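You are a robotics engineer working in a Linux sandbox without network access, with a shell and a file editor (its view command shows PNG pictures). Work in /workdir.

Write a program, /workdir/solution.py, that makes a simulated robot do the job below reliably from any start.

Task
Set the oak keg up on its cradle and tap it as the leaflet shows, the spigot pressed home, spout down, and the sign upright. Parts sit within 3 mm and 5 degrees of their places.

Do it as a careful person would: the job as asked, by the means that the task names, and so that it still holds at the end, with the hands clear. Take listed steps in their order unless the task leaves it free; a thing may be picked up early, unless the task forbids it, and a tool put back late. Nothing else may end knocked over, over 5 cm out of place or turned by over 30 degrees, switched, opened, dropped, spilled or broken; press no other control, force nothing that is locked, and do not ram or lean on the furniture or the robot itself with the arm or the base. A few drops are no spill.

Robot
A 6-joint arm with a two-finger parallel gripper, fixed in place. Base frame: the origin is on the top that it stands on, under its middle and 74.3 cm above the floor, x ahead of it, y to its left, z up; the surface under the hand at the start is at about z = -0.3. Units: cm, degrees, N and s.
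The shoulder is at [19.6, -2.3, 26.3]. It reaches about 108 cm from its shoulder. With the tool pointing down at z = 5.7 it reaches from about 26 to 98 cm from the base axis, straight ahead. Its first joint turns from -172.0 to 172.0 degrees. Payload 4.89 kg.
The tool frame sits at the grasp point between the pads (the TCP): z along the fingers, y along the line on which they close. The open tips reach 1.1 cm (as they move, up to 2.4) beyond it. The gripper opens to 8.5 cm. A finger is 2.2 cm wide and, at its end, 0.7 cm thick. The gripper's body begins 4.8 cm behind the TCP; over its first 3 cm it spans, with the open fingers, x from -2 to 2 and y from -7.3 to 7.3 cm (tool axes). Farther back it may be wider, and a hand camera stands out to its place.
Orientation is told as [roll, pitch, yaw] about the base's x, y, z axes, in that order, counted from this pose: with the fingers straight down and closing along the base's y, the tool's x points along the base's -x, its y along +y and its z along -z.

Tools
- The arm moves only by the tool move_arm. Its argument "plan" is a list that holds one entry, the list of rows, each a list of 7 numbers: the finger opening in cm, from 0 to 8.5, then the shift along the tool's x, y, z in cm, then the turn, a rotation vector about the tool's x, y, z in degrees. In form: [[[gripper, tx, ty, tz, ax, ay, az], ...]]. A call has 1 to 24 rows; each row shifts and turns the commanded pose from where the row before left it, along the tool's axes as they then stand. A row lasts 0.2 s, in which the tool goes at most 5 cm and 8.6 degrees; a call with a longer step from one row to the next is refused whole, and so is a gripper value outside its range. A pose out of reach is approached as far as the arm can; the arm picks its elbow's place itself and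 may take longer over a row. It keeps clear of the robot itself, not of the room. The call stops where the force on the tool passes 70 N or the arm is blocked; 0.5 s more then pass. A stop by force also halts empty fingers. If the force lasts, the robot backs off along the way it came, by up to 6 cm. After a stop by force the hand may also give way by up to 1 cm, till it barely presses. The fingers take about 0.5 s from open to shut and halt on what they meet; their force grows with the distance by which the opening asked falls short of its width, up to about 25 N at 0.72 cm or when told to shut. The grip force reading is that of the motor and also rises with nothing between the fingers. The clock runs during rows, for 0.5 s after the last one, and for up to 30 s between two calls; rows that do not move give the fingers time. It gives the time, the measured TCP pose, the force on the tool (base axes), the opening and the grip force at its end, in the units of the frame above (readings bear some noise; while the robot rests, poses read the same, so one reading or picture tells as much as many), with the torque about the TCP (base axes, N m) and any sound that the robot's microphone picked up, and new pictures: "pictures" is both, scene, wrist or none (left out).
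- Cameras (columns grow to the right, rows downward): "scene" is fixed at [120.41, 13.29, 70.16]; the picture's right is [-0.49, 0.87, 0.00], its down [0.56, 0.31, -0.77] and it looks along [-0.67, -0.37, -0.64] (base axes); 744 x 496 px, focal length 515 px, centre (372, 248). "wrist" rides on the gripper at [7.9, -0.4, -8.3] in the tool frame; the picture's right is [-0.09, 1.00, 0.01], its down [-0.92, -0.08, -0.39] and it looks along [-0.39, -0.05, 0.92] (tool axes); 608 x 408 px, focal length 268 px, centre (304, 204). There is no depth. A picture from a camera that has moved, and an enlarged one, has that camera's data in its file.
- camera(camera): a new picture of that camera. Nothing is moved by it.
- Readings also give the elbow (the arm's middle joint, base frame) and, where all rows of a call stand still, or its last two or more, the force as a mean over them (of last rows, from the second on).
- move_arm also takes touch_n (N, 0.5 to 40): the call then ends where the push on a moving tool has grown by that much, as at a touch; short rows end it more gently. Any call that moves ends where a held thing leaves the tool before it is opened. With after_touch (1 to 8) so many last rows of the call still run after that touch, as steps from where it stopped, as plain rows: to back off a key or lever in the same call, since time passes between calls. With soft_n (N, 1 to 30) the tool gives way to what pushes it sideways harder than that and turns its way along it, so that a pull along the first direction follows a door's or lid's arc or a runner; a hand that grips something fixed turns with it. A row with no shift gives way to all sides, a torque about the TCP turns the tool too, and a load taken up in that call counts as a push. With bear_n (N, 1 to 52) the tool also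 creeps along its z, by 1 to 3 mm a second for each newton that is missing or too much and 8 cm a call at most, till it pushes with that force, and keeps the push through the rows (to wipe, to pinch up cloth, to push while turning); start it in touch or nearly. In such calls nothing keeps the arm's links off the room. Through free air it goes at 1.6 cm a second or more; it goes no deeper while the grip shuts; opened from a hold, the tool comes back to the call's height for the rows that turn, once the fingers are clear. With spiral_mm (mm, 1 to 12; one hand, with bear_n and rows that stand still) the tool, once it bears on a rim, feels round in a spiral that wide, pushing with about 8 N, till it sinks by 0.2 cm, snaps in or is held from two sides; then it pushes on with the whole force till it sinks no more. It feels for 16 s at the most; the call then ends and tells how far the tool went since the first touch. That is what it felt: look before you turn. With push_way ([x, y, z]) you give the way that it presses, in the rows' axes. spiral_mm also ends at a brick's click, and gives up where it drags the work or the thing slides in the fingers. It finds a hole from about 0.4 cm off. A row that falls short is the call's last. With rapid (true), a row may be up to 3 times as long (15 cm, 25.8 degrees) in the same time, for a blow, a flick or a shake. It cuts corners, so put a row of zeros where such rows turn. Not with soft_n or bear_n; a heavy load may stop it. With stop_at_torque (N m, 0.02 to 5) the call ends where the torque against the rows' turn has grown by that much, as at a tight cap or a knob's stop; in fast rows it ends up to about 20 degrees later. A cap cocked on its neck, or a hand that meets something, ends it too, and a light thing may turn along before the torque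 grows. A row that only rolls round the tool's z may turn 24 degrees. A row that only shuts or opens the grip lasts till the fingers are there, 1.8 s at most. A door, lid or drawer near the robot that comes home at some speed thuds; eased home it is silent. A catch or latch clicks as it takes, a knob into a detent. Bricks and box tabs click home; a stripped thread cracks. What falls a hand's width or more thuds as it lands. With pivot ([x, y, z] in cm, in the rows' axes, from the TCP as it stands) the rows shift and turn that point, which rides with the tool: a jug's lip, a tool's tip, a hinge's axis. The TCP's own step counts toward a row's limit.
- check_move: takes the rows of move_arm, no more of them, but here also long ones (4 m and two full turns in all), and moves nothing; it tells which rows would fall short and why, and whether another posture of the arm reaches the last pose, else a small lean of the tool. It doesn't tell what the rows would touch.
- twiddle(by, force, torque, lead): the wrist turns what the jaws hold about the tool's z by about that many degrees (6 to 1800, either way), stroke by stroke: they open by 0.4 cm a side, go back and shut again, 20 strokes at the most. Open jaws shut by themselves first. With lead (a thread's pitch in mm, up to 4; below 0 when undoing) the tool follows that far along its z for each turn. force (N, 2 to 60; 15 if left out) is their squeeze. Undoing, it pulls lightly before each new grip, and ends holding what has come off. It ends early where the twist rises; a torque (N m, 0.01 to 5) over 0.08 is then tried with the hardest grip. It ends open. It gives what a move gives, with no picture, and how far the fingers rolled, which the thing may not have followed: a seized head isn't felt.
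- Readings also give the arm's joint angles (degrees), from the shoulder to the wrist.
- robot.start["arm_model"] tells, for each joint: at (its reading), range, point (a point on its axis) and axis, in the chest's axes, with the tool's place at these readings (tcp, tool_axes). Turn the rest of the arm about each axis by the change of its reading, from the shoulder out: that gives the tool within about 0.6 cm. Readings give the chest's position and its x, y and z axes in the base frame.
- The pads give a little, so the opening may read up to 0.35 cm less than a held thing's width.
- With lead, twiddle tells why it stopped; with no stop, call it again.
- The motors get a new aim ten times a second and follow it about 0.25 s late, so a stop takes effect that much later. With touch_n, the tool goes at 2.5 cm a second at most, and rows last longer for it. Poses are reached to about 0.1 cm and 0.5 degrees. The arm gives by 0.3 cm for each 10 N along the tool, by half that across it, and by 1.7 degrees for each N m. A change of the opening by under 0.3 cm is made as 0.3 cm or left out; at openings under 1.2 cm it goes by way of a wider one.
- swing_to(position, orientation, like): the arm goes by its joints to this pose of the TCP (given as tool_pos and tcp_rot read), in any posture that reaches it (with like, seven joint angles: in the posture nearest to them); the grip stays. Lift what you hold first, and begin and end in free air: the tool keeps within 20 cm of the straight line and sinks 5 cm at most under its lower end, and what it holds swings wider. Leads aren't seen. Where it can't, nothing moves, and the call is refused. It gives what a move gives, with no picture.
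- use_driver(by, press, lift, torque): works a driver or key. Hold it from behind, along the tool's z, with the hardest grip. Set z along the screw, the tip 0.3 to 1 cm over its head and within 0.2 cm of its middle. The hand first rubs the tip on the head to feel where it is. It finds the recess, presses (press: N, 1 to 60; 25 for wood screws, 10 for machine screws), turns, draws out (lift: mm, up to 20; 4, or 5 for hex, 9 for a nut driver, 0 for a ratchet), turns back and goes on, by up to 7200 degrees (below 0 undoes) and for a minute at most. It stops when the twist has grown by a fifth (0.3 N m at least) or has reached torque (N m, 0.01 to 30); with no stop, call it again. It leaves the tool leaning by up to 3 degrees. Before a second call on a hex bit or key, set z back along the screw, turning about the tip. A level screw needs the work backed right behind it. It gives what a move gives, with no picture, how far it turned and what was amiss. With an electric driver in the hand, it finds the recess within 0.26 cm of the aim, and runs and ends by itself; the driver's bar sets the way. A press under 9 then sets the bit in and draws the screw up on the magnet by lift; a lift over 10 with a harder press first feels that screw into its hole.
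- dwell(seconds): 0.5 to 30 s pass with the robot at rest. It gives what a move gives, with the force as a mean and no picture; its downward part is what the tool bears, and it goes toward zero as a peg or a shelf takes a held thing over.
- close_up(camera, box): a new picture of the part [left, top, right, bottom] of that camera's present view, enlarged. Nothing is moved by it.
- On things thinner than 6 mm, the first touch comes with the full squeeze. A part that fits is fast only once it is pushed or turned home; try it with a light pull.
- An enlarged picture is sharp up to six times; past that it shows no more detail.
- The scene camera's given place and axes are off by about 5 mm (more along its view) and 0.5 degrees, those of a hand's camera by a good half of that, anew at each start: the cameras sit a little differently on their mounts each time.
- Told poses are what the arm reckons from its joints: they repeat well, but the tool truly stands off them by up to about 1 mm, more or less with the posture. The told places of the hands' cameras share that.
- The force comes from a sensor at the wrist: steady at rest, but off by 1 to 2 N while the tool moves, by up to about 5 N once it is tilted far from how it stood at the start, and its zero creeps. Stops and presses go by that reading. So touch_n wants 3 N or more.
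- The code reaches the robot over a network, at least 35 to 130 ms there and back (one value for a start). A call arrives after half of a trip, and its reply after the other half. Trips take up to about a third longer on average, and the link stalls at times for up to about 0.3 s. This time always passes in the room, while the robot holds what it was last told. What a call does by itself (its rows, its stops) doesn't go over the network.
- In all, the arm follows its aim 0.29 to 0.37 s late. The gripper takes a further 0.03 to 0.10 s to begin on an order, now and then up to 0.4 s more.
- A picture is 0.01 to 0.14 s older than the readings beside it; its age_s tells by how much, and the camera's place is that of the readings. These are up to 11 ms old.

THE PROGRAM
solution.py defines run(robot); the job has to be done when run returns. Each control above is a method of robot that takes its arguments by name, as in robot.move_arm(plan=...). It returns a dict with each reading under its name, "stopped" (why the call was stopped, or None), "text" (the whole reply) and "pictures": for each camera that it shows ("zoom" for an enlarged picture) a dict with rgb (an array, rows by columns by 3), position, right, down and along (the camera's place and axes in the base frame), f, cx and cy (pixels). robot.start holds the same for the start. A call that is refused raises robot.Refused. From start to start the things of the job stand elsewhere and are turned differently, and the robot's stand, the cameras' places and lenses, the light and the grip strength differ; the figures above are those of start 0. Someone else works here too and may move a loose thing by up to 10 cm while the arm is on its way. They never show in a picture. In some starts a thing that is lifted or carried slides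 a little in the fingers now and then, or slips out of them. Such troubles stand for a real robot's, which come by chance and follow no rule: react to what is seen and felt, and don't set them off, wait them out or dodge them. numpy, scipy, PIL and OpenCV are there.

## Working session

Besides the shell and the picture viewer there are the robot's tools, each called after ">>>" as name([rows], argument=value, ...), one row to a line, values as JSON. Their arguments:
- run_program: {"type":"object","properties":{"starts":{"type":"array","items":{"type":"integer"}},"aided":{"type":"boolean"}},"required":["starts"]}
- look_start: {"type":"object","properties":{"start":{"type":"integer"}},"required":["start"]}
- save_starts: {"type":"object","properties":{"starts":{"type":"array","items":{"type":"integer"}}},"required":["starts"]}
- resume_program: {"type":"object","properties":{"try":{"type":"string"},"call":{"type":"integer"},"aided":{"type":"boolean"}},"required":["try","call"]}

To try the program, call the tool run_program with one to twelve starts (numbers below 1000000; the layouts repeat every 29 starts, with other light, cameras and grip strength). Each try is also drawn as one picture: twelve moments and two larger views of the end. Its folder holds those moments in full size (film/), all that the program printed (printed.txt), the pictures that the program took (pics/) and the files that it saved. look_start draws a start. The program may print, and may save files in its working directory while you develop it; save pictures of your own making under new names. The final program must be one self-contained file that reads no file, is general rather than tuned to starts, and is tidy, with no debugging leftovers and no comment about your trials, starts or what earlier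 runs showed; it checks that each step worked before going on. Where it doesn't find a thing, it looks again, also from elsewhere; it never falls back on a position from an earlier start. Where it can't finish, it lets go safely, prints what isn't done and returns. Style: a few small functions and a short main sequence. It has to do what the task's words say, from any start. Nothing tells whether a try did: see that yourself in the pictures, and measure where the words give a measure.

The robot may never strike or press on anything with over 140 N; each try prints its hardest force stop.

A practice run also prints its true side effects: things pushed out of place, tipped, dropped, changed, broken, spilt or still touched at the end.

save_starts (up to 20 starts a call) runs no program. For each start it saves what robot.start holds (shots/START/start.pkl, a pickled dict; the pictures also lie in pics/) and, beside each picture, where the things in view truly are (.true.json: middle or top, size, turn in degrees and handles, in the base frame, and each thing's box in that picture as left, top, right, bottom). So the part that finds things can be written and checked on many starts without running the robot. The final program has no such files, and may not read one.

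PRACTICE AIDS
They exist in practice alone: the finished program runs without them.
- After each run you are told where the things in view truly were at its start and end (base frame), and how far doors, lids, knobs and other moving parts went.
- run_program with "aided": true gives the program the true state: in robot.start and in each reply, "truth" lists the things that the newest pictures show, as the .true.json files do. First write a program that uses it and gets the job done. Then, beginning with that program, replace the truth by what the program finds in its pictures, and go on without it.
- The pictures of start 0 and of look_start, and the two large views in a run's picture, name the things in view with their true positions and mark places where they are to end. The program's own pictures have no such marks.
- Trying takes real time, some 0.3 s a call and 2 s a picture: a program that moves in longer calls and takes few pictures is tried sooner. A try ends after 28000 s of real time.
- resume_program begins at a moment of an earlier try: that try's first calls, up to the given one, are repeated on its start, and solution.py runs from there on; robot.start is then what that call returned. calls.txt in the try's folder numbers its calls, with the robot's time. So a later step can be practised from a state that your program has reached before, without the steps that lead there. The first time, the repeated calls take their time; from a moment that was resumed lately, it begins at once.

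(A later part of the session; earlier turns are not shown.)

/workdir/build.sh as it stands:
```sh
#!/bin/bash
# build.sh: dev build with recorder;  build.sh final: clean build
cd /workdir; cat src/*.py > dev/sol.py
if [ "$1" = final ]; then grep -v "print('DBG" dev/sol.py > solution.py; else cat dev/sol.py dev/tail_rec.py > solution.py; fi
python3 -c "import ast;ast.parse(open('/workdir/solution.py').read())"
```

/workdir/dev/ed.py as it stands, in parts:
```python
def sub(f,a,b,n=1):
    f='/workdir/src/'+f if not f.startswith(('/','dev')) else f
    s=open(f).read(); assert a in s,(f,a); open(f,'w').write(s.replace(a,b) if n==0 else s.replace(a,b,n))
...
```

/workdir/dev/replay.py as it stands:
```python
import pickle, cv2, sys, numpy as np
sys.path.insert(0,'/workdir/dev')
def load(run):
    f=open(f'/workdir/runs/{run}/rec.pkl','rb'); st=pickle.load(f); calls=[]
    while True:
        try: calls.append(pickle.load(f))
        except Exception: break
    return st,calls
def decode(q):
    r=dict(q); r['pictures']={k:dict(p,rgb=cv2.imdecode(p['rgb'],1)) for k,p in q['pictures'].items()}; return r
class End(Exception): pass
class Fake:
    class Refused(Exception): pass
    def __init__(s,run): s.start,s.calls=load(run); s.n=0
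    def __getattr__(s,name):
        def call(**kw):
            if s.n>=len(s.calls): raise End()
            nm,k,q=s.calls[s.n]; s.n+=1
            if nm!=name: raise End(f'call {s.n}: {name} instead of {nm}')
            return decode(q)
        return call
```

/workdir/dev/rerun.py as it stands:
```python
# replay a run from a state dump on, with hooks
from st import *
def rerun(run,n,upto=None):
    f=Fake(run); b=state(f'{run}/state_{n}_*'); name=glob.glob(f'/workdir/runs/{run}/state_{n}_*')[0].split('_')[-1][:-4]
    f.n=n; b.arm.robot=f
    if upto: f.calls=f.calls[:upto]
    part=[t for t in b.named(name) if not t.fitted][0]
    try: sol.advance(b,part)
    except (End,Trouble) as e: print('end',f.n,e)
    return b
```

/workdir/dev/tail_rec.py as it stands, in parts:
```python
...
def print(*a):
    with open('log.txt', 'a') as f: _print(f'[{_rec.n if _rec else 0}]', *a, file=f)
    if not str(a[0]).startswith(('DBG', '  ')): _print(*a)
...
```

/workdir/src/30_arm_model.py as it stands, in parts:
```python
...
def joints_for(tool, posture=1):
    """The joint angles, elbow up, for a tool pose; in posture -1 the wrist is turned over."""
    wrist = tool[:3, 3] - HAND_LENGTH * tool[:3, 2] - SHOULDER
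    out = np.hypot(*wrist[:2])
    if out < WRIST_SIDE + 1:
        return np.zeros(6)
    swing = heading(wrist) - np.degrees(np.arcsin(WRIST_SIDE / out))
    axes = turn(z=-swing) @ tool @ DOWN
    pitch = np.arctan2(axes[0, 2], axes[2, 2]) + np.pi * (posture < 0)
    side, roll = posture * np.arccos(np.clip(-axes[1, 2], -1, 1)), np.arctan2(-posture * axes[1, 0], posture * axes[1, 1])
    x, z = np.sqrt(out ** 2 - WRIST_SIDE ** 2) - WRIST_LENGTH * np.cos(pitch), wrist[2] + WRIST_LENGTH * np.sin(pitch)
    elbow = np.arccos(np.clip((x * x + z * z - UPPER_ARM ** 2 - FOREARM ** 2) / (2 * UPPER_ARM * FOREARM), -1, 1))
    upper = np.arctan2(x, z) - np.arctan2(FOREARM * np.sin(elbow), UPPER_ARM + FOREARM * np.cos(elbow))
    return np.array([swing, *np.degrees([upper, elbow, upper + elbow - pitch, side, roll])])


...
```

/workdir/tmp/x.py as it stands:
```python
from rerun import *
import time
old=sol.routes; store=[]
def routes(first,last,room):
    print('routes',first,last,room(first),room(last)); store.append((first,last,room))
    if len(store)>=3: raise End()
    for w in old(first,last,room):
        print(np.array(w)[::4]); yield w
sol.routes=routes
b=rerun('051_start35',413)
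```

```bash
cd /workdir && cat dev/ed.py && cat > tmp/e.py <<'E'
from ed import *
sub('src/30_arm_model.py',"""    return np.array([swing, *np.degrees([upper, elbow, upper + elbow - pitch, side, roll])])
""","""    bend = (upper + elbow - pitch + 1.2) % (2 * np.pi) - 1.2
    return np.array([swing, *np.degrees([upper, elbow, bend, side, roll])])
""")
E
./P tmp/e.py; ./build.sh; T=500 ./P tmp/x.py | grep routes; ./L 051_start32 | sed -n '/^\[323\]/,/^\[465\]/p' | grep -v "step\|over\|base" | head -70
```

```text
def sub(f,a,b,n=1):
    f='/workdir/src/'+f if not f.startswith(('/','dev')) else f
    s=open(f).read(); assert a in s,(f,a); open(f,'w').write(s.replace(a,b) if n==0 else s.replace(a,b,n))
def between(f,a,b,new):
    f='/workdir/src/'+f; s=open(f).read(); i=s.index(a); j=s.index(b,i+1) if b else len(s); open(f,'w').write(s[:i]+new+s[j:])
routes [-41.47 -46.27 142.96 113.74  95.68  47.64] [-52.02  22.83 118.88 139.71  92.36 -52.67] 3.0 2.7567995202996682
routes [-52.19  24.84 119.81 142.72  92.42 -52.84] [-87.71  10.41 142.27 -27.1  -89.87  91.24] 1.6894714594848317 1.3491816371906857
routes [ -86.33  -28.72   88.73 -270.91  -15.42  -24.27] [-87.71  10.41 142.27 -27.1  -89.87  91.24] -134.14835581574604 1.3491816371906857
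[323] STOP stopped in row 10: the held thing left the tool; the commanded pose is now the measured one
[323] the saddle has slipped out
[327] register [-0.01 -0.01 -0.03 0. 0. -0.04] 0.82
[332] register [0. -0.01 0.01 0. 0. 0.02] 0.88
[332] seen saddle [-0.82 0.58 -0.24 6.82 8.08 6.94] 0.24
[354] found saddle [4] 0.9 [26.17 28.73 0.32] 90.0
[354] ==== saddle [-3.83 18.5 102.65]
[362] there is no way to the saddle
[362] ==== saddle [-3.77 18.49 102.65]
[367] there is no way to the saddle
[367] ==== saddle [-3.77 18.49 102.65]
[373] neighbour peg 0.79
[374] before saddle [-0.03 -0.01 0.05 0.12 0.13 -0.26] 0.9 lean 0 cost 125 17
[376] grip 5.11 5.13 [0.25 0.58 1.1] None
[379] hold [-0.01 0.05 -0.01 -0.54 0.06 0.5] 0.77 0.87 0.76
[386] hold [-0.02 0.21 -0.04 0.34 0.36 2.08] 0.71 0.83 0.83
[391] down [-0.03 0.02 0. -0.25 0.09 0.16] [0.7 0.4 1.2]
[399] seen saddle [0. 0.06 0.01 0.03 -0. -0.] 0.88
[399] inspected saddle [-0.03 0.08 0.02 -0.23 0.09 0.16]
[399] ==== saddle [-3.86 32.95 90.23]
[404] before saddle [-0.1 0.16 -0.02 0.12 -0.02 0.05] 0.94 lean 20 cost 170 23
[406] grip 5.11 5.13 [1.12 0.81 1.04] None
[409] hold [0.01 -0.11 -0.01 -0.02 0.09 -0.16] 0.4 0.93 0.94
[416] hold [0.01 -0. -0. 0.09 0.09 0.07] 0.94 0.93 0.94
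[420] down [0.13 0.03 0.03 0.04 0.11 0.02] [3.6 1. 1.3]
[428] seen saddle [0.05 -0.01 -0.07 -0.08 -0.13 0.08] 0.97
[428] inspected saddle [0.18 0.02 -0.04 -0.04 -0.02 0.09]
[428] ==== saddle [1.55 32.74 119.91]
[435] before saddle [0.01 0.09 -0.01 0.15 0.06 -0.02] 0.91 lean 60 cost 100 1
[437] grip 1.32 1.31 [0.94 0.25 2.09] None
[440] hold [0.07 0.09 0.02 0.82 0.01 0.24] 0.65 0.84 0.85
[448] hold [0.03 -0.02 -0.01 -0.03 -0.06 -0.04] 0.78 0.9 0.87
[454] down [0.06 0.03 1.12 -0.14 -0.18 -0.1] [-0.4 -0.2 -0.1]
[455] down [0.02 -0.03 -0.02 -0.14 -0.08 -0.1] [0.2 0.3 0.5]
[461] register [0.01 -0.01 -0.02 0. 0. -0.01] 0.79
[465] register [0.04 -0. 0.02 0. 0. -0.01] 0.82Traceback (most recent call last):
  File "/workdir/tmp/e.py", line 2, in <module>
    sub('src/30_arm_model.py',"""    return np.array([swing, *np.degrees([upper, elbow, upper + elbow - pitch, side, roll])])
    ~~~^^^^^^^^^^^^^^^^^^^^^^^^^^^^^^^^^^^^^^^^^^^^^^^^^^^^^^^^^^^^^^^^^^^^^^^^^^^^^^^^^^^^^^^^^^^^^^^^^^^^^^^^^^^^^^^^^^^^^^
    ""","""    bend = (upper + elbow - pitch + 1.2) % (2 * np.pi) - 1.2
    ^^^^^^^^^^^^^^^^^^^^^^^^^^^^^^^^^^^^^^^^^^^^^^^^^^^^^^^^^^^^^^^^^^^
        return np.array([swing, *np.degrees([upper, elbow, bend, side, roll])])
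        ^^^^^^^^^^^^^^^^^^^^^^^^^^^^^^^^^^^^^^^^^^^^^^^^^^^^^^^^^^^^^^^^^^^^^^^
    """)
    ^^^^
  File "/workdir/dev/ed.py", line 3, in sub
    s=open(f).read(); assert a in s,(f,a); open(f,'w').write(s.replace(a,b) if n==0 else s.replace(a,b,n))
      ~~~~^^^
FileNotFoundError: [Errno 2] No such file or directory: '/workdir/src/src/30_arm_model.py'
```

```bash
cd /workdir && sed -i "s#src/30_#30_#" tmp/e.py && ./P tmp/e.py; ./build.sh; sed -i 's/>=3/>=4/' tmp/x.py; T=500 ./P tmp/x.py | grep -v DBG | tail -18; cat > tmp/y.py <<'E'
from st import *
f=Fake('051_start32')
for i in range(354,372):
    name,kw,r=f.calls[i]
    if name=='check_move': print(i+1,name,len(kw['plan'][0]),r['text'][:300]); continue
    if name=='move_arm': print(i+1,len(kw['plan'][0]),[k for k in kw if k!='plan'],r['tool_pos'],r['tcp_rot'],r['joint angles'],r['stopped'], r['text'][:0])
E
./P tmp/y.py
```

```text
 [-88.47   5.18 134.54 -13.61 -84.26  78.24]
 [-87.86   9.36 140.72 -24.4  -88.75  88.64]
 [-87.71  10.41 142.27 -27.1  -89.87  91.24]]
routes [-86.33 -28.72  88.73  89.09 -15.42 -24.27] [-87.71  10.41 142.27 -27.1  -89.87  91.24] 3.0 1.3491816371906857
[[-89.07 -26.67  89.78 100.12 -16.91 -16.02]
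 [-95.06 -18.79  88.08 118.99 -21.05  -2.6 ]
 [-94.64 -16.8   91.71 108.   -29.31   1.08]
 [-94.09 -14.13  96.54  93.35 -40.31   5.98]
 [-93.53 -11.47 101.38  78.7  -51.31  10.89]
 [-92.98  -8.81 106.22  64.05 -62.32  15.8 ]
 [-92.42  -6.14 111.06  49.4  -73.32  20.7 ]
 [-91.87  -3.48 115.9   34.75 -84.32  25.61]
 [-91.48  -1.99 118.68  27.45 -87.25  30.86]
 [-90.48   1.32 124.97  12.9  -87.95  46.96]
 [-89.47   4.62 131.26  -1.64 -88.65  63.06]
 [-88.46   7.93 137.55 -16.19 -89.35  79.16]
 [-87.71  10.41 142.27 -27.1  -89.87  91.24]]
end 427 call 427: check_move instead of move_arm
355 check_move 14 every row is in reach
356 24 [] [4.59, 43.4, 27.56] [91.2, 67.1, 29.3] [32.1, -6.3, 0.0, 149.2, 59.8, -3.9, -16.0] None 
357 3 [] [10.48, 44.45, 26.53] [76.5, 80.1, -2.6] [30.1, -6.1, 0.0, 148.6, 45.7, -19.5, -16.1] None 
358 check_move 20 would fall short: row 19, 20 (row 19: the arm would meet the robot's body; short by 0.9 cm and 0.0 degrees; no clear posture reaches the last pose from here; it does with the tool turned by [-10.0, -8.0, -8.0] degrees about the base axes)
359 check_move 22 would fall short: row 21, 22 (row 21: the arm would meet the robot's body; short by 0.9 cm and 0.0 degrees; no clear posture reaches the last pose from here; it does with the tool turned by [-10.0, -8.0, -8.0] degrees about the base axes)
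360 check_move 21 would fall short: row 20, 21 (row 20: the arm would meet the robot's body; short by 0.9 cm and 0.0 degrees; no clear posture reaches the last pose from here; it does with the tool turned by [-10.0, -8.0, -8.0] degrees about the base axes)
361 check_move 23 would fall short: row 22, 23 (row 22: the arm would meet the robot's body; short by 0.9 cm and 0.0 degrees; no clear posture reaches the last pose from here; it does with the tool turned by [-10.0, -8.0, -8.0] degrees about the base axes)
362 check_move 22 would fall short: row 17, 18, 19 (row 17: the arm would meet the robot's body; short by 1.4 cm and 3.0 degrees; no clear posture reaches the last pose from here; it does with the tool turned by [-10.0, -8.0, -8.0] degrees about the base axes)
363 check_move 21 would fall short: row 21 (row 21: the arm would meet the robot's body; short by 3.4 cm and 0.0 degrees; no clear posture reaches the last pose from here; it does with the tool turned by [-10.0, 11.0, 0.0] degrees about the base axes)
364 check_move 22 would fall short: row 22 (row 22: the arm would meet the robot's body; short by 3.3 cm and 0.0 degrees; no clear posture reaches the last pose from here; it does with the tool turned by [-10.0, 11.0, 0.0] degrees about the base axes)
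365 check_move 21 would fall short: row 21 (row 21: the arm would meet the robot's body; short by 3.3 cm and 0.0 degrees; no clear posture reaches the last pose from here; it does with the tool turned by [-10.0, 11.0, 0.0] degrees about the base axes)
366 check_move 22 would fall short: row 22 (row 22: the arm would meet the robot's body; short by 3.4 cm and 0.0 degrees; no clear posture reaches the last pose from here; it does with the tool turned by [-10.0, 11.0, 0.0] degrees about the base axes)
367 check_move 22 would fall short: row 19, 20, 21, 22 (row 19: the arm would meet the robot's body; short by 2.2 cm and 13.0 degrees; no clear posture reaches the last pose from here; it does with the tool turned by [-10.0, 11.0, 0.0] degrees about the base axes)
368 check_move 10 every row is in reach
369 10 [] [4.23, 41.44, 24.77] [76.8, 50.4, 37.9] [31.3, -1.0, 0.0, 144.8, 80.7, 18.7, -13.1] None 
370 check_move 21 every row is in reach
371 21 [] [30.3, 32.22, 7.06] [0.1, 0.3, 40.8] [33.6, 16.5, 0.0, 139.2, 155.4, 90.0, -7.2] None 
372 check_move 2 every row is in reach
```

>>> run_program(starts=[35,95,58,60,65,68], aided=true)

```text
start 35: the program ran to its end; ended at 1068 s after 673 calls; force stops 0; side effects: none; picture: runs/052_start35/film.png
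truly, at the start (base frame, cm): cradle rail middle [28.8, -29.6, 1.5], turned 176.0 degrees; cradle saddle middle [31.0, -35.0, 2.2], turned 5.0 degrees; cradle rail middle [25.7, -42.9, 1.5], turned 21.0 degrees; cradle saddle middle [31.2, -60.7, 2.2], turned -72.0 degrees; small oak keg middle [33.3, 9.9, 7.2], turned -89.0 degrees; spigot handle middle [44.3, -53.5, 2.0], turned -83.0 degrees; wooden bung middle [41.9, 30.7, 0.8], turned -157.0 degrees; vent peg middle [49.8, -44.6, 1.2], turned 150.0 degrees; copper drip dish middle [25.0, 29.1, 0.7], turned -110.0 degrees; chalk sign middle [37.7, -21.1, 3.7], turned -175.0 degrees; wooden spigot middle [48.2, -31.7, 2.6], turned -89.0 degrees; keg leaflet middle [63.6, -11.8, 12.0], turned -95.0 degrees
truly, at the end (base frame, cm): cradle rail middle [34.9, -19.4, 2.2], turned -179.0 degrees; cradle saddle middle [39.1, -15.1, 4.1], turned -89.0 degrees; cradle rail middle [34.7, -10.8, 2.2], turned 1.0 degrees; cradle saddle middle [30.5, -15.2, 4.1], turned 91.0 degrees; small oak keg middle [34.8, -15.1, 11.0], turned -89.0 degrees; spigot handle middle [24.1, -15.3, 8.9], turned 91.0 degrees; wooden bung middle [34.8, -15.2, 18.2], turned 20.0 degrees; vent peg middle [34.8, -15.2, 19.6], turned 86.0 degrees; copper drip dish middle [23.9, -15.3, 1.5], turned -84.0 degrees; chalk sign middle [22.6, -21.7, 2.9], turned 92.0 degrees; wooden spigot middle [26.2, -15.3, 6.7], turned -89.0 degrees; keg leaflet middle [63.6, -11.8, 12.0], turned -95.0 degrees
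The keg is set up and tapped.
real 979 s, robot 787 s, cpu 142

start 95: the program ran to its end; ended at 984 s after 641 calls; force stops 0; side effects: none; picture: runs/052_start95/film.png
truly, at the start (base frame, cm): cradle rail middle [65.5, -40.8, 1.8], turned -115.0 degrees; cradle saddle middle [39.8, -29.4, 2.5], turned -71.0 degrees; cradle rail middle [19.5, -32.5, 1.8], turned 18.0 degrees; cradle saddle middle [29.4, -48.5, 2.5], turned 135.0 degrees; small oak keg middle [31.4, 16.8, 7.7], turned -84.0 degrees; spigot handle middle [53.9, -33.2, 1.8], turned -35.0 degrees; wooden bung middle [9.9, 38.2, 1.1], turned 177.0 degrees; vent peg middle [46.8, -51.8, 1.5], turned -96.0 degrees; copper drip dish middle [45.1, 7.0, 1.0], turned 93.0 degrees; chalk sign middle [48.1, -45.3, 2.9], turned -84.0 degrees; wooden spigot middle [50.1, -23.1, 2.9], turned -84.0 degrees; keg leaflet middle [63.3, -4.5, 12.7], turned -78.0 degrees
truly, at the end (base frame, cm): cradle rail middle [34.7, -3.6, 2.6], turned -174.0 degrees; cradle saddle middle [39.7, -7.5, 4.5], turned -84.0 degrees; cradle rail middle [35.7, -12.4, 2.6], turned 6.0 degrees; cradle saddle middle [30.8, -8.5, 4.5], turned -84.0 degrees; small oak keg middle [35.2, -8.0, 11.6], turned -84.0 degrees; spigot handle middle [24.2, -9.1, 9.5], turned -84.0 degrees; wooden bung middle [35.3, -8.1, 19.2], turned -84.0 degrees; vent peg middle [35.3, -8.2, 20.6], turned 144.0 degrees; copper drip dish middle [24.0, -9.1, 1.8], turned 41.0 degrees; chalk sign middle [23.3, -16.0, 3.3], turned -84.0 degrees; wooden spigot middle [26.4, -8.9, 7.2], turned -84.0 degrees; keg leaflet middle [63.3, -4.5, 12.7], turned -78.0 degrees
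the rail has slipped out
The keg is set up and tapped.
real 888 s, robot 706 s, cpu 136

start 58: the program ran to its end; ended at 1041 s after 699 calls; force stops 0; side effects: none; picture: runs/052_start58/film.png
truly, at the start (base frame, cm): cradle rail middle [23.4, -49.8, 1.6], turned 59.0 degrees; cradle saddle middle [18.6, -18.8, 2.3], turned -62.0 degrees; cradle rail middle [34.0, -26.3, 1.6], turned -143.0 degrees; cradle saddle middle [7.3, -24.0, 2.3], turned -20.0 degrees; small oak keg middle [79.3, -26.1, 7.2], turned -178.0 degrees; spigot handle middle [57.8, -40.7, 1.6], turned -175.0 degrees; wooden bung middle [47.2, -20.4, 2.4], turned 95.0 degrees; vent peg middle [78.7, -8.1, 1.3], turned -97.0 degrees; copper drip dish middle [92.8, -23.5, 0.8], turned 66.0 degrees; chalk sign middle [16.3, -39.0, 2.7], turned -178.0 degrees; wooden spigot middle [38.1, -42.2, 2.6], turned -178.0 degrees; keg leaflet middle [59.3, -57.6, 12.0], turned -179.0 degrees
truly, at the end (base frame, cm): cradle rail middle [58.5, -28.0, 2.3], turned 93.0 degrees; cradle saddle middle [54.6, -32.4, 4.1], turned 3.0 degrees; cradle rail middle [50.2, -28.4, 2.3], turned -88.0 degrees; cradle saddle middle [54.2, -24.0, 4.1], turned -177.0 degrees; small oak keg middle [54.4, -28.2, 10.9], turned -178.0 degrees; spigot handle middle [54.0, -17.8, 8.8], turned 2.0 degrees; wooden bung middle [54.4, -28.2, 17.9], turned 107.0 degrees; vent peg middle [54.5, -28.3, 19.3], turned 63.0 degrees; copper drip dish middle [54.0, -17.6, 1.6], turned 6.0 degrees; chalk sign middle [47.5, -16.6, 3.0], turned 2.0 degrees; wooden spigot middle [54.0, -19.9, 6.6], turned -178.0 degrees
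the dish is not where it was
The keg is set up and tapped.
real 971 s, robot 801 s, cpu 116

start 60: the program ran to its end; ended at 1280 s after 824 calls; force stops 0; side effects: none; picture: runs/052_start60/film.png
truly, at the start (base frame, cm): cradle rail middle [55.0, -42.7, 1.0], turned -128.0 degrees; cradle saddle middle [72.7, -32.3, 1.7], turned 9.0 degrees; cradle rail middle [93.8, -21.7, 1.0], turned 74.0 degrees; cradle saddle middle [90.9, -44.2, 1.7], turned 155.0 degrees; small oak keg middle [41.0, 2.9, 6.8], turned -46.0 degrees; spigot handle middle [83.0, -31.1, 1.0], turned -2.0 degrees; wooden bung middle [42.1, -12.2, 0.3], turned -32.0 degrees; vent peg middle [57.6, -31.7, 0.7], turned 10.0 degrees; copper drip dish middle [37.0, 20.7, 0.2], turned 115.0 degrees; chalk sign middle [92.4, -35.7, 2.1], turned -46.0 degrees; wooden spigot middle [80.2, -17.1, 2.1], turned -46.0 degrees
truly, at the end (base frame, cm): cradle rail middle [62.2, -17.5, 1.7], turned -136.0 degrees; cradle saddle middle [62.3, -11.4, 3.6], turned -46.0 degrees; cradle rail middle [56.1, -11.2, 1.7], turned 44.0 degrees; cradle saddle middle [56.0, -17.5, 3.6], turned 134.0 degrees; small oak keg middle [59.2, -14.4, 10.7], turned -46.0 degrees; spigot handle middle [51.4, -22.0, 8.5], turned 134.0 degrees; wooden bung middle [59.3, -14.5, 18.0], turned 143.0 degrees; vent peg middle [59.3, -14.5, 19.3], turned -167.0 degrees; copper drip dish middle [51.2, -21.9, 1.0], turned 142.0 degrees; chalk sign middle [54.8, -27.8, 2.5], turned -46.0 degrees; wooden spigot middle [52.9, -20.4, 6.3], turned -46.0 degrees
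the sign has slipped out
the sign has slipped out
the sign has slipped out
The keg is set up and tapped.
real 1159 s, robot 927 s, cpu 188

start 65: the program ran to its end; ended at 931 s after 618 calls; force stops 0; side effects: none; picture: runs/052_start65/film.png
truly, at the start (base frame, cm): cradle rail middle [29.3, -33.0, 1.2], turned -10.0 degrees; cradle saddle middle [52.7, -13.6, 1.8], turned -161.0 degrees; cradle rail middle [32.2, -13.6, 1.2], turned -169.0 degrees; cradle saddle middle [20.1, -59.2, 1.8], turned 159.0 degrees; small oak keg middle [74.1, -36.0, 6.8], turned 175.0 degrees; spigot handle middle [26.1, -53.6, 1.2], turned 57.0 degrees; wooden bung middle [60.1, -47.6, 0.5], turned 97.0 degrees; vent peg middle [6.5, -35.7, 0.9], turned 52.0 degrees; copper drip dish middle [75.5, -17.3, 0.4], turned -75.0 degrees; chalk sign middle [10.0, -40.3, 2.2], turned 175.0 degrees; wooden spigot middle [31.1, -46.4, 2.2], turned 175.0 degrees
truly, at the end (base frame, cm): cradle rail middle [45.0, -34.3, 1.9], turned -95.0 degrees; cradle saddle middle [48.8, -38.9, 3.7], turned 175.0 degrees; cradle rail middle [53.3, -35.1, 1.9], turned -95.0 degrees; cradle saddle middle [49.5, -30.5, 3.7], turned -5.0 degrees; small oak keg middle [49.1, -34.7, 10.5], turned 175.0 degrees; spigot handle middle [50.2, -24.2, 8.4], turned -5.0 degrees; wooden bung middle [49.2, -34.7, 17.5], turned -166.0 degrees; vent peg middle [49.2, -34.7, 18.8], turned 142.0 degrees; copper drip dish middle [50.1, -24.3, 1.2], turned -155.0 degrees; chalk sign middle [44.0, -22.3, 2.6], turned -6.0 degrees; wooden spigot middle [49.9, -26.3, 6.2], turned 175.0 degrees
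The keg is set up and tapped.
real 848 s, robot 708 s, cpu 95

start 68: the program ran to its end; ended at 948 s after 641 calls; force stops 0; side effects: none; picture: runs/052_start68/film.png
truly, at the start (base frame, cm): cradle rail middle [98.5, -7.7, 1.6], turned 5.0 degrees; cradle saddle middle [61.8, -39.4, 2.3], turned 91.0 degrees; cradle rail middle [78.0, -35.8, 1.6], turned -34.0 degrees; cradle saddle middle [106.0, -25.1, 2.3], turned 66.0 degrees; small oak keg middle [40.2, 7.9, 7.3], turned -41.0 degrees; spigot handle middle [87.1, -10.3, 1.6], turned 38.0 degrees; wooden bung middle [30.0, 17.9, 0.9], turned -124.0 degrees; vent peg middle [68.4, 2.3, 1.3], turned -79.0 degrees; copper drip dish middle [38.0, -13.0, 0.8], turned -98.0 degrees; chalk sign middle [95.0, -25.7, 2.7], turned -41.0 degrees; wooden spigot middle [81.2, -8.5, 2.7], turned -41.0 degrees; keg leaflet middle [74.2, 19.2, 12.5], turned -46.0 degrees
truly, at the end (base frame, cm): cradle rail middle [56.6, -4.9, 2.3], turned 49.0 degrees; cradle saddle middle [57.0, -10.9, 4.1], turned -41.0 degrees; cradle rail middle [63.0, -10.4, 2.3], turned 49.0 degrees; cradle saddle middle [62.6, -4.4, 4.1], turned 139.0 degrees; small oak keg middle [59.8, -7.6, 11.0], turned -41.0 degrees; spigot handle middle [52.9, -15.6, 8.9], turned 139.0 degrees; wooden bung middle [59.8, -7.6, 18.1], turned 52.0 degrees; vent peg middle [59.8, -7.6, 19.4], turned -102.0 degrees; copper drip dish middle [52.9, -15.5, 1.6], turned 147.0 degrees; chalk sign middle [56.8, -20.8, 3.0], turned 139.0 degrees; wooden spigot middle [54.3, -14.0, 6.7], turned -41.0 degrees; keg leaflet middle [74.2, 19.2, 12.5], turned -46.0 degrees
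The keg is set up and tapped.
real 899 s, robot 744 s, cpu 107
```

```bash
cd /workdir && cat src/10_geometry.py src/20_kit.py; ls runs/052_start58/film | tail -4
```

```text
"""Set the oak keg up on its cradle and tap it, in the order of the leaflet.

Every part has a small 3-D model. The models are found and fitted by their edges in the
cameras' pictures, and the same models keep the arm's moves clear of the things around.
Lengths are in cm, angles in degrees, poses are 4 x 4 matrices in the base frame.
"""
import itertools
from collections import Counter
from contextlib import suppress
from dataclasses import dataclass
from functools import cached_property, lru_cache

import cv2
import numpy as np
from numpy.linalg import inv, norm
from scipy.linalg import block_diag
from scipy.ndimage import maximum_filter
from scipy.optimize import least_squares
from scipy.spatial import ConvexHull, distance_matrix
from scipy.spatial.transform import Rotation


class Trouble(Exception):
    """A try has not worked."""


class GiveUp(Exception):
    """The job cannot go on."""


# ---------------------------------------------------------------- poses

def shift(x=0.0, y=0.0, z=0.0):
    pose = np.eye(4)
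    pose[:3, 3] = x, y, z
    return pose


def turn(x=0.0, y=0.0, z=0.0):
    """The turn by a rotation vector."""
    pose = np.eye(4)
    pose[:3, :3] = cv2.Rodrigues(np.radians([x, y, z]))[0]
    return pose


def nudge(six):
    return shift(*six[:3]) @ turn(*six[3:6])


def offset(a, b):
    """The shift and rotation vector that lead from pose a to pose b, in the axes of a."""
    step = inv(a) @ b
    return np.r_[step[:3, 3], Rotation.from_matrix(step[:3, :3]).as_rotvec(degrees=True)]


def apply(pose, points):
    return np.asarray(points) @ pose[:3, :3].T + pose[:3, 3]


def heading(vector):
    return np.degrees(np.arctan2(vector[1], vector[0]))


def angle(u, v):
    return np.degrees(np.arccos(np.clip(np.dot(u, v) / norm(u) / norm(v), -1, 1)))


def tilt(pose):
    return angle(pose[:3, 2], [0, 0, 1])


def grid(*axes):
    return np.stack(np.meshgrid(*axes, indexing='ij'), -1)


# ---------------------------------------------------------------- shapes

SIDES = np.float32(Rotation.random(400, random_state=0).apply([0, 0, 1]))


class Shape:
    """Convex solids, with points on their edges and rings on their round sides.

    An edge point is [place, direction]; a ring is [centre, axis, radius, slope].
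    """

    def __init__(self, solids=(), edges=(), rings=(), faces=None):
        self.solids = list(solids)
        self.faces = faces or [np.unique(ConvexHull(solid).equations.round(4), axis=0) for solid in solids]
        self.edges = np.reshape(edges, (-1, 6))
        self.rings = np.reshape(rings, (-1, 8))

    def __add__(self, other):
        return Shape(self.solids + other.solids, np.r_[self.edges, other.edges], np.r_[self.rings, other.rings],
                     self.faces + other.faces)

    def moved(self, pose=np.eye(4), scale=1.0):
        edges, rings = self.edges.copy(), self.rings.copy()
        for rows in edges, rings:
            rows[:, :3] = apply(pose, rows[:, :3]) * scale
            rows[:, 3:6] = rows[:, 3:6] @ pose[:3, :3].T
        rings[:, 6] *= scale
        return Shape([apply(pose, solid) * scale for solid in self.solids], edges, rings,
                     [faces @ inv(pose) * [1, 1, 1, scale] for faces in self.faces])

    @cached_property
    def corners(self):
        return np.concatenate(self.solids or [self.edges[:, :3]])

    @cached_property
    def middle(self):
        return (self.corners.min(0) + self.corners.max(0)) / 2

    @cached_property
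    def radius(self):
        return norm(self.corners - self.middle, axis=1).max()

    @cached_property
    def bounds(self):
        return np.array([[solid.min(0), solid.max(0)] for solid in self.solids]).reshape(-1, 2, 3)

    @cached_property
    def skin(self):
        """Points all over the surface, closer together on small solids."""
        points = []
        for solid in self.solids:
            pitch = 0.15 + 0.08 * np.median(np.ptp(solid, axis=0)) + 0.02 * np.ptp(solid, axis=0).max()
            steps = np.linspace(0, 1, int(norm(np.ptp(solid, axis=0)) / pitch) + 2)
            shares = np.array([(a, b, 1 - a - b) for a in steps for b in steps if a + b < 1.001])
            dense = (shares @ solid[ConvexHull(solid).simplices]).reshape(-1, 3)
            points += [solid, dense[np.unique((dense / pitch).round(), axis=0, return_index=True)[1]]]
        return np.concatenate(points)

    @cached_property
    def outlines(self):
        """48 edge points, counted from its middle, as seen from far off on each of the SIDES."""
        found = [self.outline(self.middle + 1000 * side) - np.r_[self.middle, 0, 0, 0] for side in SIDES]
        return np.float32([edges[np.linspace(0, len(edges) - 1, 48).astype(int)] for edges in found])

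    def gap(self, points, most):
        """The distance of the nearest of the points from the solids, where it is under the given most."""
        points, least = np.ascontiguousarray(points.T), most
        low, high = self.bounds[:, 0] - most, self.bounds[:, 1] + most
        for i in np.flatnonzero(((low < points.max(1)) & (high > points.min(1))).all(1)):
            close = points[:, ((points > low[i, :, None]) & (points < high[i, :, None])).all(0)]
            if close.size:
                least = min(least, (self.faces[i][:, :3] @ close + self.faces[i][:, 3:]).max(0).min())
        return least

    def hides(self, eye, points, margin=-0.03):
        """Which of the points cannot be seen from the eye."""
        hidden = np.zeros(len(points), bool)
        for faces in self.faces:
            at_eye = faces[:, :3] @ eye + faces[:, 3] - margin
            if at_eye.max() < 0:
                continue
            rate = (points - eye) @ faces[:, :3].T + 1e-12
            crossing = -at_eye / rate
            hidden |= np.where(rate < 0, crossing, 0).max(1) < np.where(rate > 0, crossing, 1).min(1)
        return hidden

    def outline(self, eye):
        """The edge points, sides of round things included, that the eye can see."""
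        centre, axis, radius, slope = np.split(self.rings, [3, 6, 7], axis=1)
        height = ((eye - centre) * axis).sum(1, keepdims=True)
        toward = eye - centre - height * axis
        reach = norm(toward, axis=1, keepdims=True) + 1e-9
        cos = (radius + slope * height) / reach
        found = [self.edges]
        for side in 1, -1:
            out = (cos * toward + side * np.sqrt(np.abs(1 - cos ** 2)) * np.cross(axis, toward)) / reach
            found.append(np.c_[centre + radius * out, axis + slope * out][np.abs(cos[:, 0]) < 0.9])
        found = np.concatenate(found)
        sight = found[:, :3] - eye
        found = found[norm(np.cross(sight, found[:, 3:]), axis=1) > 0.25 * norm(sight, axis=1)]
        return found[~self.hides(eye, found[:, :3])]


def lines(corners, closed=True, pitch=0.25):
    corners = np.array(corners, float)
    edges = []
    for a, b in zip(corners, np.roll(corners, -1, 0) if closed else corners[1:]):
        count = round(norm(b - a) / pitch)
        edges += [np.r_[a + (b - a) * (i + 0.5) / count, (b - a) / norm(b - a)] for i in range(count)]
    return Shape(edges=edges)


def rectangle(x, y, z, half_x, half_y, pitch=0.25):
    return lines([(x + i * half_x, y + j * half_y, z) for i, j in ((-1, -1), (1, -1), (1, 1), (-1, 1))], pitch=pitch)


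def circle(radius, z):
    a = np.linspace(0, 2 * np.pi, int(16 + 12 * radius), endpoint=False)
    return Shape(edges=np.c_[radius * np.cos(a), radius * np.sin(a), z + 0 * a, -np.sin(a), np.cos(a), 0 * a])


def block(x, y, z):
    """A solid without edges, from its extents."""
    return Shape([grid(x, y, z).reshape(-1, 3).astype(float)])


def lathe(*profile, rims=()):
    """A convex solid turned about z, from (radius, z) pairs; rims are the numbers of its sharp ones."""
    a = np.linspace(0, 2 * np.pi, 24, endpoint=False)
    solid = np.concatenate([np.c_[r * np.cos(a), r * np.sin(a), z + 0 * a] for r, z in profile])
    rings = []
    for (r0, z0), (r1, z1) in zip(profile, profile[1:]):
        count = int((z1 - z0) / (0.1 + 0.04 * r0))
        rings += [[0, 0, z0 + t * (z1 - z0), 0, 0, 1, r0 + t * (r1 - r0), (r1 - r0) / (z1 - z0)]
                  for t in (np.arange(count) + 0.5) / max(count, 1)]
    return sum((circle(*profile[i]) for i in rims), Shape([solid], rings=rings))


def rounded_block(x, y, z, radius):
    corners = block(*[(low + radius, high - radius) for low, high in (x, y, z)]).corners
    rods = sum((lathe((radius, 0), (radius, norm(b - a))).moved(shift(*a) @ turn(*np.cross([0, 0, 90], b > a)))
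                for a, b in itertools.combinations(corners, 2) if (a != b).sum() == 1), Shape())
    return Shape([rods.corners], rings=rods.rings)


def plank(half, *columns):
    """A plank that is mirrored in x, from the columns (x0, x1, bottom, top at x0, top at x1) of its right half."""
    columns = [(-b, -a, low, hb, ha) for a, b, low, ha, hb in columns[::-1] if a > 0] + list(columns)
    path = [p for a, b, _, ha, hb in columns for p in ((a, ha), (b, hb))]
    path += [p for a, b, low, _, _ in columns[::-1] for p in ((b, low), (a, low))]
    path = np.array([p for p, _ in itertools.groupby(path)], float)
    bends = np.array([angle(p - a, b - p) for a, p, b in zip(np.roll(path, 1, 0), path, np.roll(path, -1, 0))])
    solids = [np.array([(x, y, z) for x, z in ((a, low), (b, low), (a, ha), (b, hb)) for y in (-half, half)])
              for a, b, low, ha, hb in columns]
    sides = [lines([(x, y, z) for x, z in path[bends > 1]]) for y in (-half, half)]
    across = [lines([(x, -half, z), (x, half, z)], False, 0.15) for x, z in path[bends > 30]]
    return sum(sides + across, Shape(solids))


# ---------------------------------------------------------------- the kit, at its largest size

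@dataclass
class Grip:
    """A place for the pads: a frame whose y they close along, the width there, how far the tips go past it."""
    frame: np.ndarray
    width: float
    depth: float
    cost: float = 0


@dataclass
class Kind:
    """A thing as it stands when fitted, z up. It looks the same after a turn by repeat (0 if it is round)."""
    shape: Shape
    repeat: int = 360
    grips: tuple = ()
    falls: tuple = ()       # the turns by which it may come to lie otherwise than upright
    floors: tuple = ()      # the heights over the bench at which parts stand on it or in it
    holder: tuple = ()      # the holder that it comes in and its seat there,
    stands: bool = True     # and whether it stays upright without one


ALONG_Y = turn(x=-90)
BOARD_THICKNESS, SLOT_DEPTH, CHOCK_Z = 1.6, 0.8, 6.65
RAIL_X, SADDLE_Y, SADDLE_Z, TAP_Y, SIGN_AT = 4.5, 4.5, 0.4, -11.25, (6.8, -12.8)
KEG_Z, HEAD_Y, TAP_Z, NECK_TOP = 9.07, -7.25, -2.42, 8.6
STAVE = [(5.98, 2.41), (5.86, 3.41), (5.35, 6.81), (5.05, 8.17)]
KEG_DIP = 0.33          # how far the keg's front sinks for each cm that it slides back on its saddles
TAP_HOLE = circle(0.725, HEAD_Y).moved(shift(z=TAP_Z) @ ALONG_Y)
NECK = lathe((1.755, 5.6), (1.755, 8.14)) + lathe((2.005, 8.14), (2.005, NECK_TOP), rims=[0, 1]) + circle(1.14, NECK_TOP)
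DISH_RIM = circle(2.16, 2.37)
ON_SIDE, ON_END, ON_HEAD, TOPPLING = (90, 0, 0), (0, 90, 0), (180, 0, 0), (130, 0, 0)
MAKESHIFT = 150         # the cost of a grip that only serves to get a thing out of a corner

KINDS = {
    'board': Kind(
        block((-11, 11), (-15, 10), (-BOARD_THICKNESS, 0)) + rectangle(0, -2.5, 0, 11, 12.5, 0.5)
        + rectangle(0, -2.5, -BOARD_THICKNESS, 11, 12.5, 1) + rectangle(0, TAP_Y, 0, 2.525, 2.525)
        + rectangle(RAIL_X, 0, 0, 0.755, 8.575) + rectangle(-RAIL_X, 0, 0, 0.755, 8.575)
        + rectangle(*SIGN_AT, 0, 3.075, 0.35), floors=(BOARD_THICKNESS - SLOT_DEPTH, BOARD_THICKNESS)),
    'leaflet': Kind(
        Shape([np.array([(x, y, z) for x in (-20.9, 20.9) for y, z in ((0, 0), (0, 0.3), (15.1, 26.4), (19.2, 0))])])
        + rectangle(0, -15.05, 0, 20.9, 15.05, 1).moved(shift(z=0.3) @ turn(x=-120))),
    'chock': Kind(block((-5.9, 5.9), (-5.2, 5.2), (0, 0.6)) + block((-4.6, 4.6), (-5.2, 5.2), (0, 2.2))),
    'rack': Kind(
        plank(1.4, (-7, 7, 0, 2.8, 2.8), (7, 8.2, 0, 0.3, 0.3)) + circle(0.55, 2.8)
        + circle(0.38, 2.8).moved(shift(5)), floors=(1.15,)),
    'stand': Kind(plank(1.2, (-4, 4, 0, 1.4, 1.4), (4, 5.2, 0, 0.3, 0.3)), 180, floors=(0.4,)),
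    'rail': Kind(
        plank(0.705, (-3.75, 3.75, 0, 4, 4), (3.75, 5.26, 0, 2.6, 2.6), (5.26, 8.51, 0, 4, 4)), 180,
        [Grip(shift(x, 0, 3), 1.4, 0.9, 5 * abs(x)) for x in (0, -2.5, 2.5, -7, 7)]
        + [Grip(shift(x, 0, 2) @ ALONG_Y, 4.0, 0.45, 40 + abs(x)) for x in (0, -7, 7)], (ON_SIDE, ON_END, ON_HEAD)),
    'saddle': Kind(
        plank(0.705, (-1.15, 1.15, 0, 3, 3), (1.15, 3.26, 0, 3, 3.88), (3.26, 3.75, 0, 3.88, 4.38),
              (3.75, 4.85, 1.4, 4.38, 5.5), (4.85, 5.26, 1.4, 5.5, 5.5), (5.26, 6.61, 0, 5.5, 5.5)), 180,
        [Grip(shift(x, 0, z), 1.4, 1.0, 6 * abs(x)) for x, z in ((0, 1.9), (-2, 2.2), (2, 2.2), (-5.3, 4), (5.3, 4))]
        + [Grip(shift(x, 0, 2.75) @ ALONG_Y, 5.5, 0.45, 40) for x in (-5.8, 5.8)], (ON_SIDE, ON_END, ON_HEAD)),
    'dish': Kind(
        lathe((2.39, 0), (2.405, 2.37), rims=[0, 1]) + DISH_RIM, 0,
        [Grip(shift(z=z), 4.8, 0.85, cost) for z, cost in ((2, 0), (1.2, 30), (0.4, 30))]
        + [Grip(shift(1.6, 0, 1.185) @ ALONG_Y, 2.37, 0.7, MAKESHIFT)], (ON_SIDE, ON_HEAD)),
    'keg': Kind(
        (lathe(*[(r, -y) for r, y in STAVE[::-1]], (6.02, 0), *STAVE, rims=[0, 1, 2, 3, 5, 6, 7, 8])
         + circle(4.1, 8.26) + circle(4.1, -8.26)).moved(ALONG_Y) + NECK, 360,
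        [Grip(shift(z=8.3) @ turn(z=yaw), 4.0, 1.3, 0.1 * abs(yaw)) for yaw in range(-90, 90, 15)],
        ((0, 120, 0), (0, -120, 0), ON_SIDE, (-90, 0, 0)), holder=('chock', shift(z=CHOCK_Z)), stands=False),
    'spigot': Kind(
        plank(1.305, (-1.205, 1.205, -1.18, 1.2, 1.2)) + circle(0.54, 1.2) + lathe((0.55, -2.8), (0.55, -1.2), rims=[0])
        + (lathe((1.055, 1.3), (1.055, 3.92), (0.92, 4.05), rims=[0, 1])
           + lathe((0.675, 4.05), (0.675, 5.68), (0.54, 5.82), rims=[0, 2])).moved(ALONG_Y), 360,
        [Grip(turn(z=90), 2.4, 0.6), Grip(shift(y=2.26), 7.12, 0.6, 40), Grip(shift(z=-0.8) @ ALONG_Y, 4.0, 0.6, MAKESHIFT)]
        + [Grip(shift(y=y) @ turn(y=roll) @ turn(z=90), width, 0.5, MAKESHIFT)
           for y, width in ((2.7, 2.11), (5.4, 1.35)) for roll in (0, 90)],
        (ON_END, (0, -90, 0), (0, 180, 0), ON_SIDE), holder=('rack', shift(-5.5, 0, 4)), stands=False),
    'handle': Kind(
        lathe((0.47, 0), (0.47, 1.77), rims=[0]) + lathe((0.8, 1.77), (0.8, 2.43), rims=[0, 1])
        + rounded_block((-1.695, 1.695), (-0.59, 0.59), (2.5, 4.1), 0.27), 180,
        [Grip(shift(z=3.3), 1.2, 0.6), Grip(shift(z=3.3) @ turn(z=90), 3.4, 1.0, 5), Grip(shift(z=2.05) @ ALONG_Y, 4.1, 0.4, MAKESHIFT)]
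        + [Grip(shift(z=0.5) @ turn(z=yaw), 0.94, 0.3, MAKESHIFT) for yaw in (0, 90)],
        ((98, 0, 0), (0, 66, 0), ON_END, ON_HEAD, TOPPLING)),
    'bung': Kind(
        lathe((0.88, 0), (1.0, 0.12), (1.0, 1), rims=[1]) + lathe((1.505, 1), (1.505, 2.6), rims=[0, 1])
        + circle(0.33, 0) + circle(0.47, 2.6), 0,
        [Grip(shift(z=1.9), 3.0, 0.6), Grip(shift(z=1.3) @ ALONG_Y, 2.6, 0.6, MAKESHIFT)], (ON_SIDE, (58, 0, 0), ON_HEAD)),
    'peg': Kind(
        lathe((0.305, 0), (0.305, 1.6), rims=[0]) + lathe((0.705, 1.6), (0.705, 3.2), (0.5, 3.4), rims=[0, 1, 2]), 0,
        [Grip(shift(z=2.5), 1.4, 0.6), Grip(shift(z=1.7) @ ALONG_Y, 3.4, 0.5, MAKESHIFT), Grip(shift(z=0.3), 0.61, 0.5, MAKESHIFT)],
        (ON_SIDE, ON_HEAD, TOPPLING)),
    'sign': Kind(
        plank(0.3, (-3, 3, 0, 5.5, 5.5)), 180,
        [Grip(shift(x, 0, 4.3), 0.6, 0.9, 10 * abs(x)) for x in (0, -1.8, 1.8)]
        + [Grip(shift(z=2.75), 0.6, 0.9, 30), Grip(shift(z=4.3) @ turn(z=90), 6.0, 0.9, 40)]
        + [Grip(shift(x, 0, 2.75) @ ALONG_Y, 5.5, 0.9, 40) for x in (-1.8, 1.8)],
        (ON_SIDE, ON_END, ON_HEAD), holder=('stand', shift(z=0.4))),
}


def scaled(pose, scale):
    return shift(*(pose[:3, 3] * (scale - 1))) @ pose


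class Thing:
    """One thing on the bench, at the kit's size."""

    def __init__(self, name, scale, pose=None):
        kind = KINDS[name]
        self.name, self.pose, self.repeat = name, pose, kind.repeat
        self.known = pose is not None
        self.home, self.place = None, None          # its pose in its holder, and where it is to go
        self.fitted, self.sought, self.tries = False, False, 0
        self.views, self.looks, self.lettering = [], 0, None
        self.shape = kind.shape.moved(scale=scale)
        self.grips = [Grip(scaled(grip.frame, scale), grip.width * scale, grip.depth * scale, grip.cost)
                      for grip in kind.grips]
        self.floors = [z * scale for z in kind.floors]
        self.spins = np.array([turn(z=yaw) for yaw in range(0, 360, self.repeat or 15)])
        self.rests = [self.resting(turn(*fall)) for fall in ((0, 0, 0), *kind.falls)]

    @property
    def body(self):
        return self.shape.moved(self.pose)

    @property
    def middle(self):
        return apply(self.pose, self.shape.middle)

    def resting(self, attitude):
        """Its pose in this attitude on a floor, with its middle over the origin."""
        x, y, _ = apply(attitude, self.shape.middle)
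        return shift(-x, -y, -apply(attitude, self.shape.corners)[:, 2].min()) @ attitude

    def likenesses(self, pose):
        """The poses in which it looks as in this one; those of a round thing begin with its y axis level."""
        return pose @ turn(z=0 if self.repeat else heading(pose[2])) @ self.spins

    def likeness(self, pose, near):
        """The one of them that is nearest to another pose."""
        yaw = heading((inv(pose) @ near)[:3, 0])
        return pose @ turn(z=round(yaw / self.repeat) * self.repeat if self.repeat else yaw)


@dataclass
class Place:
    """Where a thing goes: its seat on a base, how far it enters there, with what push and along which way."""
    base: Thing
    seat: np.ndarray
    entry: float = 0
    push: float = 0
    inward: tuple = (0, 0, -1)
    mark: Shape = None      # what to aim by, where the base's own edges are hidden

    @property
    def goal(self):
        return self.base.pose @ self.seat

    @property
    def way(self):
        return self.base.pose[:3, :3] @ self.inward

    def miss(self, thing):
        """How far the thing is short of this place or, where it can slide, off along it; how far in all; by what angle."""
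        goal = thing.likeness(self.goal, thing.pose)
        off = apply(goal - thing.pose, thing.shape.middle)
        return off @ self.way if self.push else abs(off @ goal[:3, 1]), norm(off), norm(offset(goal, thing.pose)[3:])


08_646s.png
09_842s.png
10_934s.png
11_1041s.png
```

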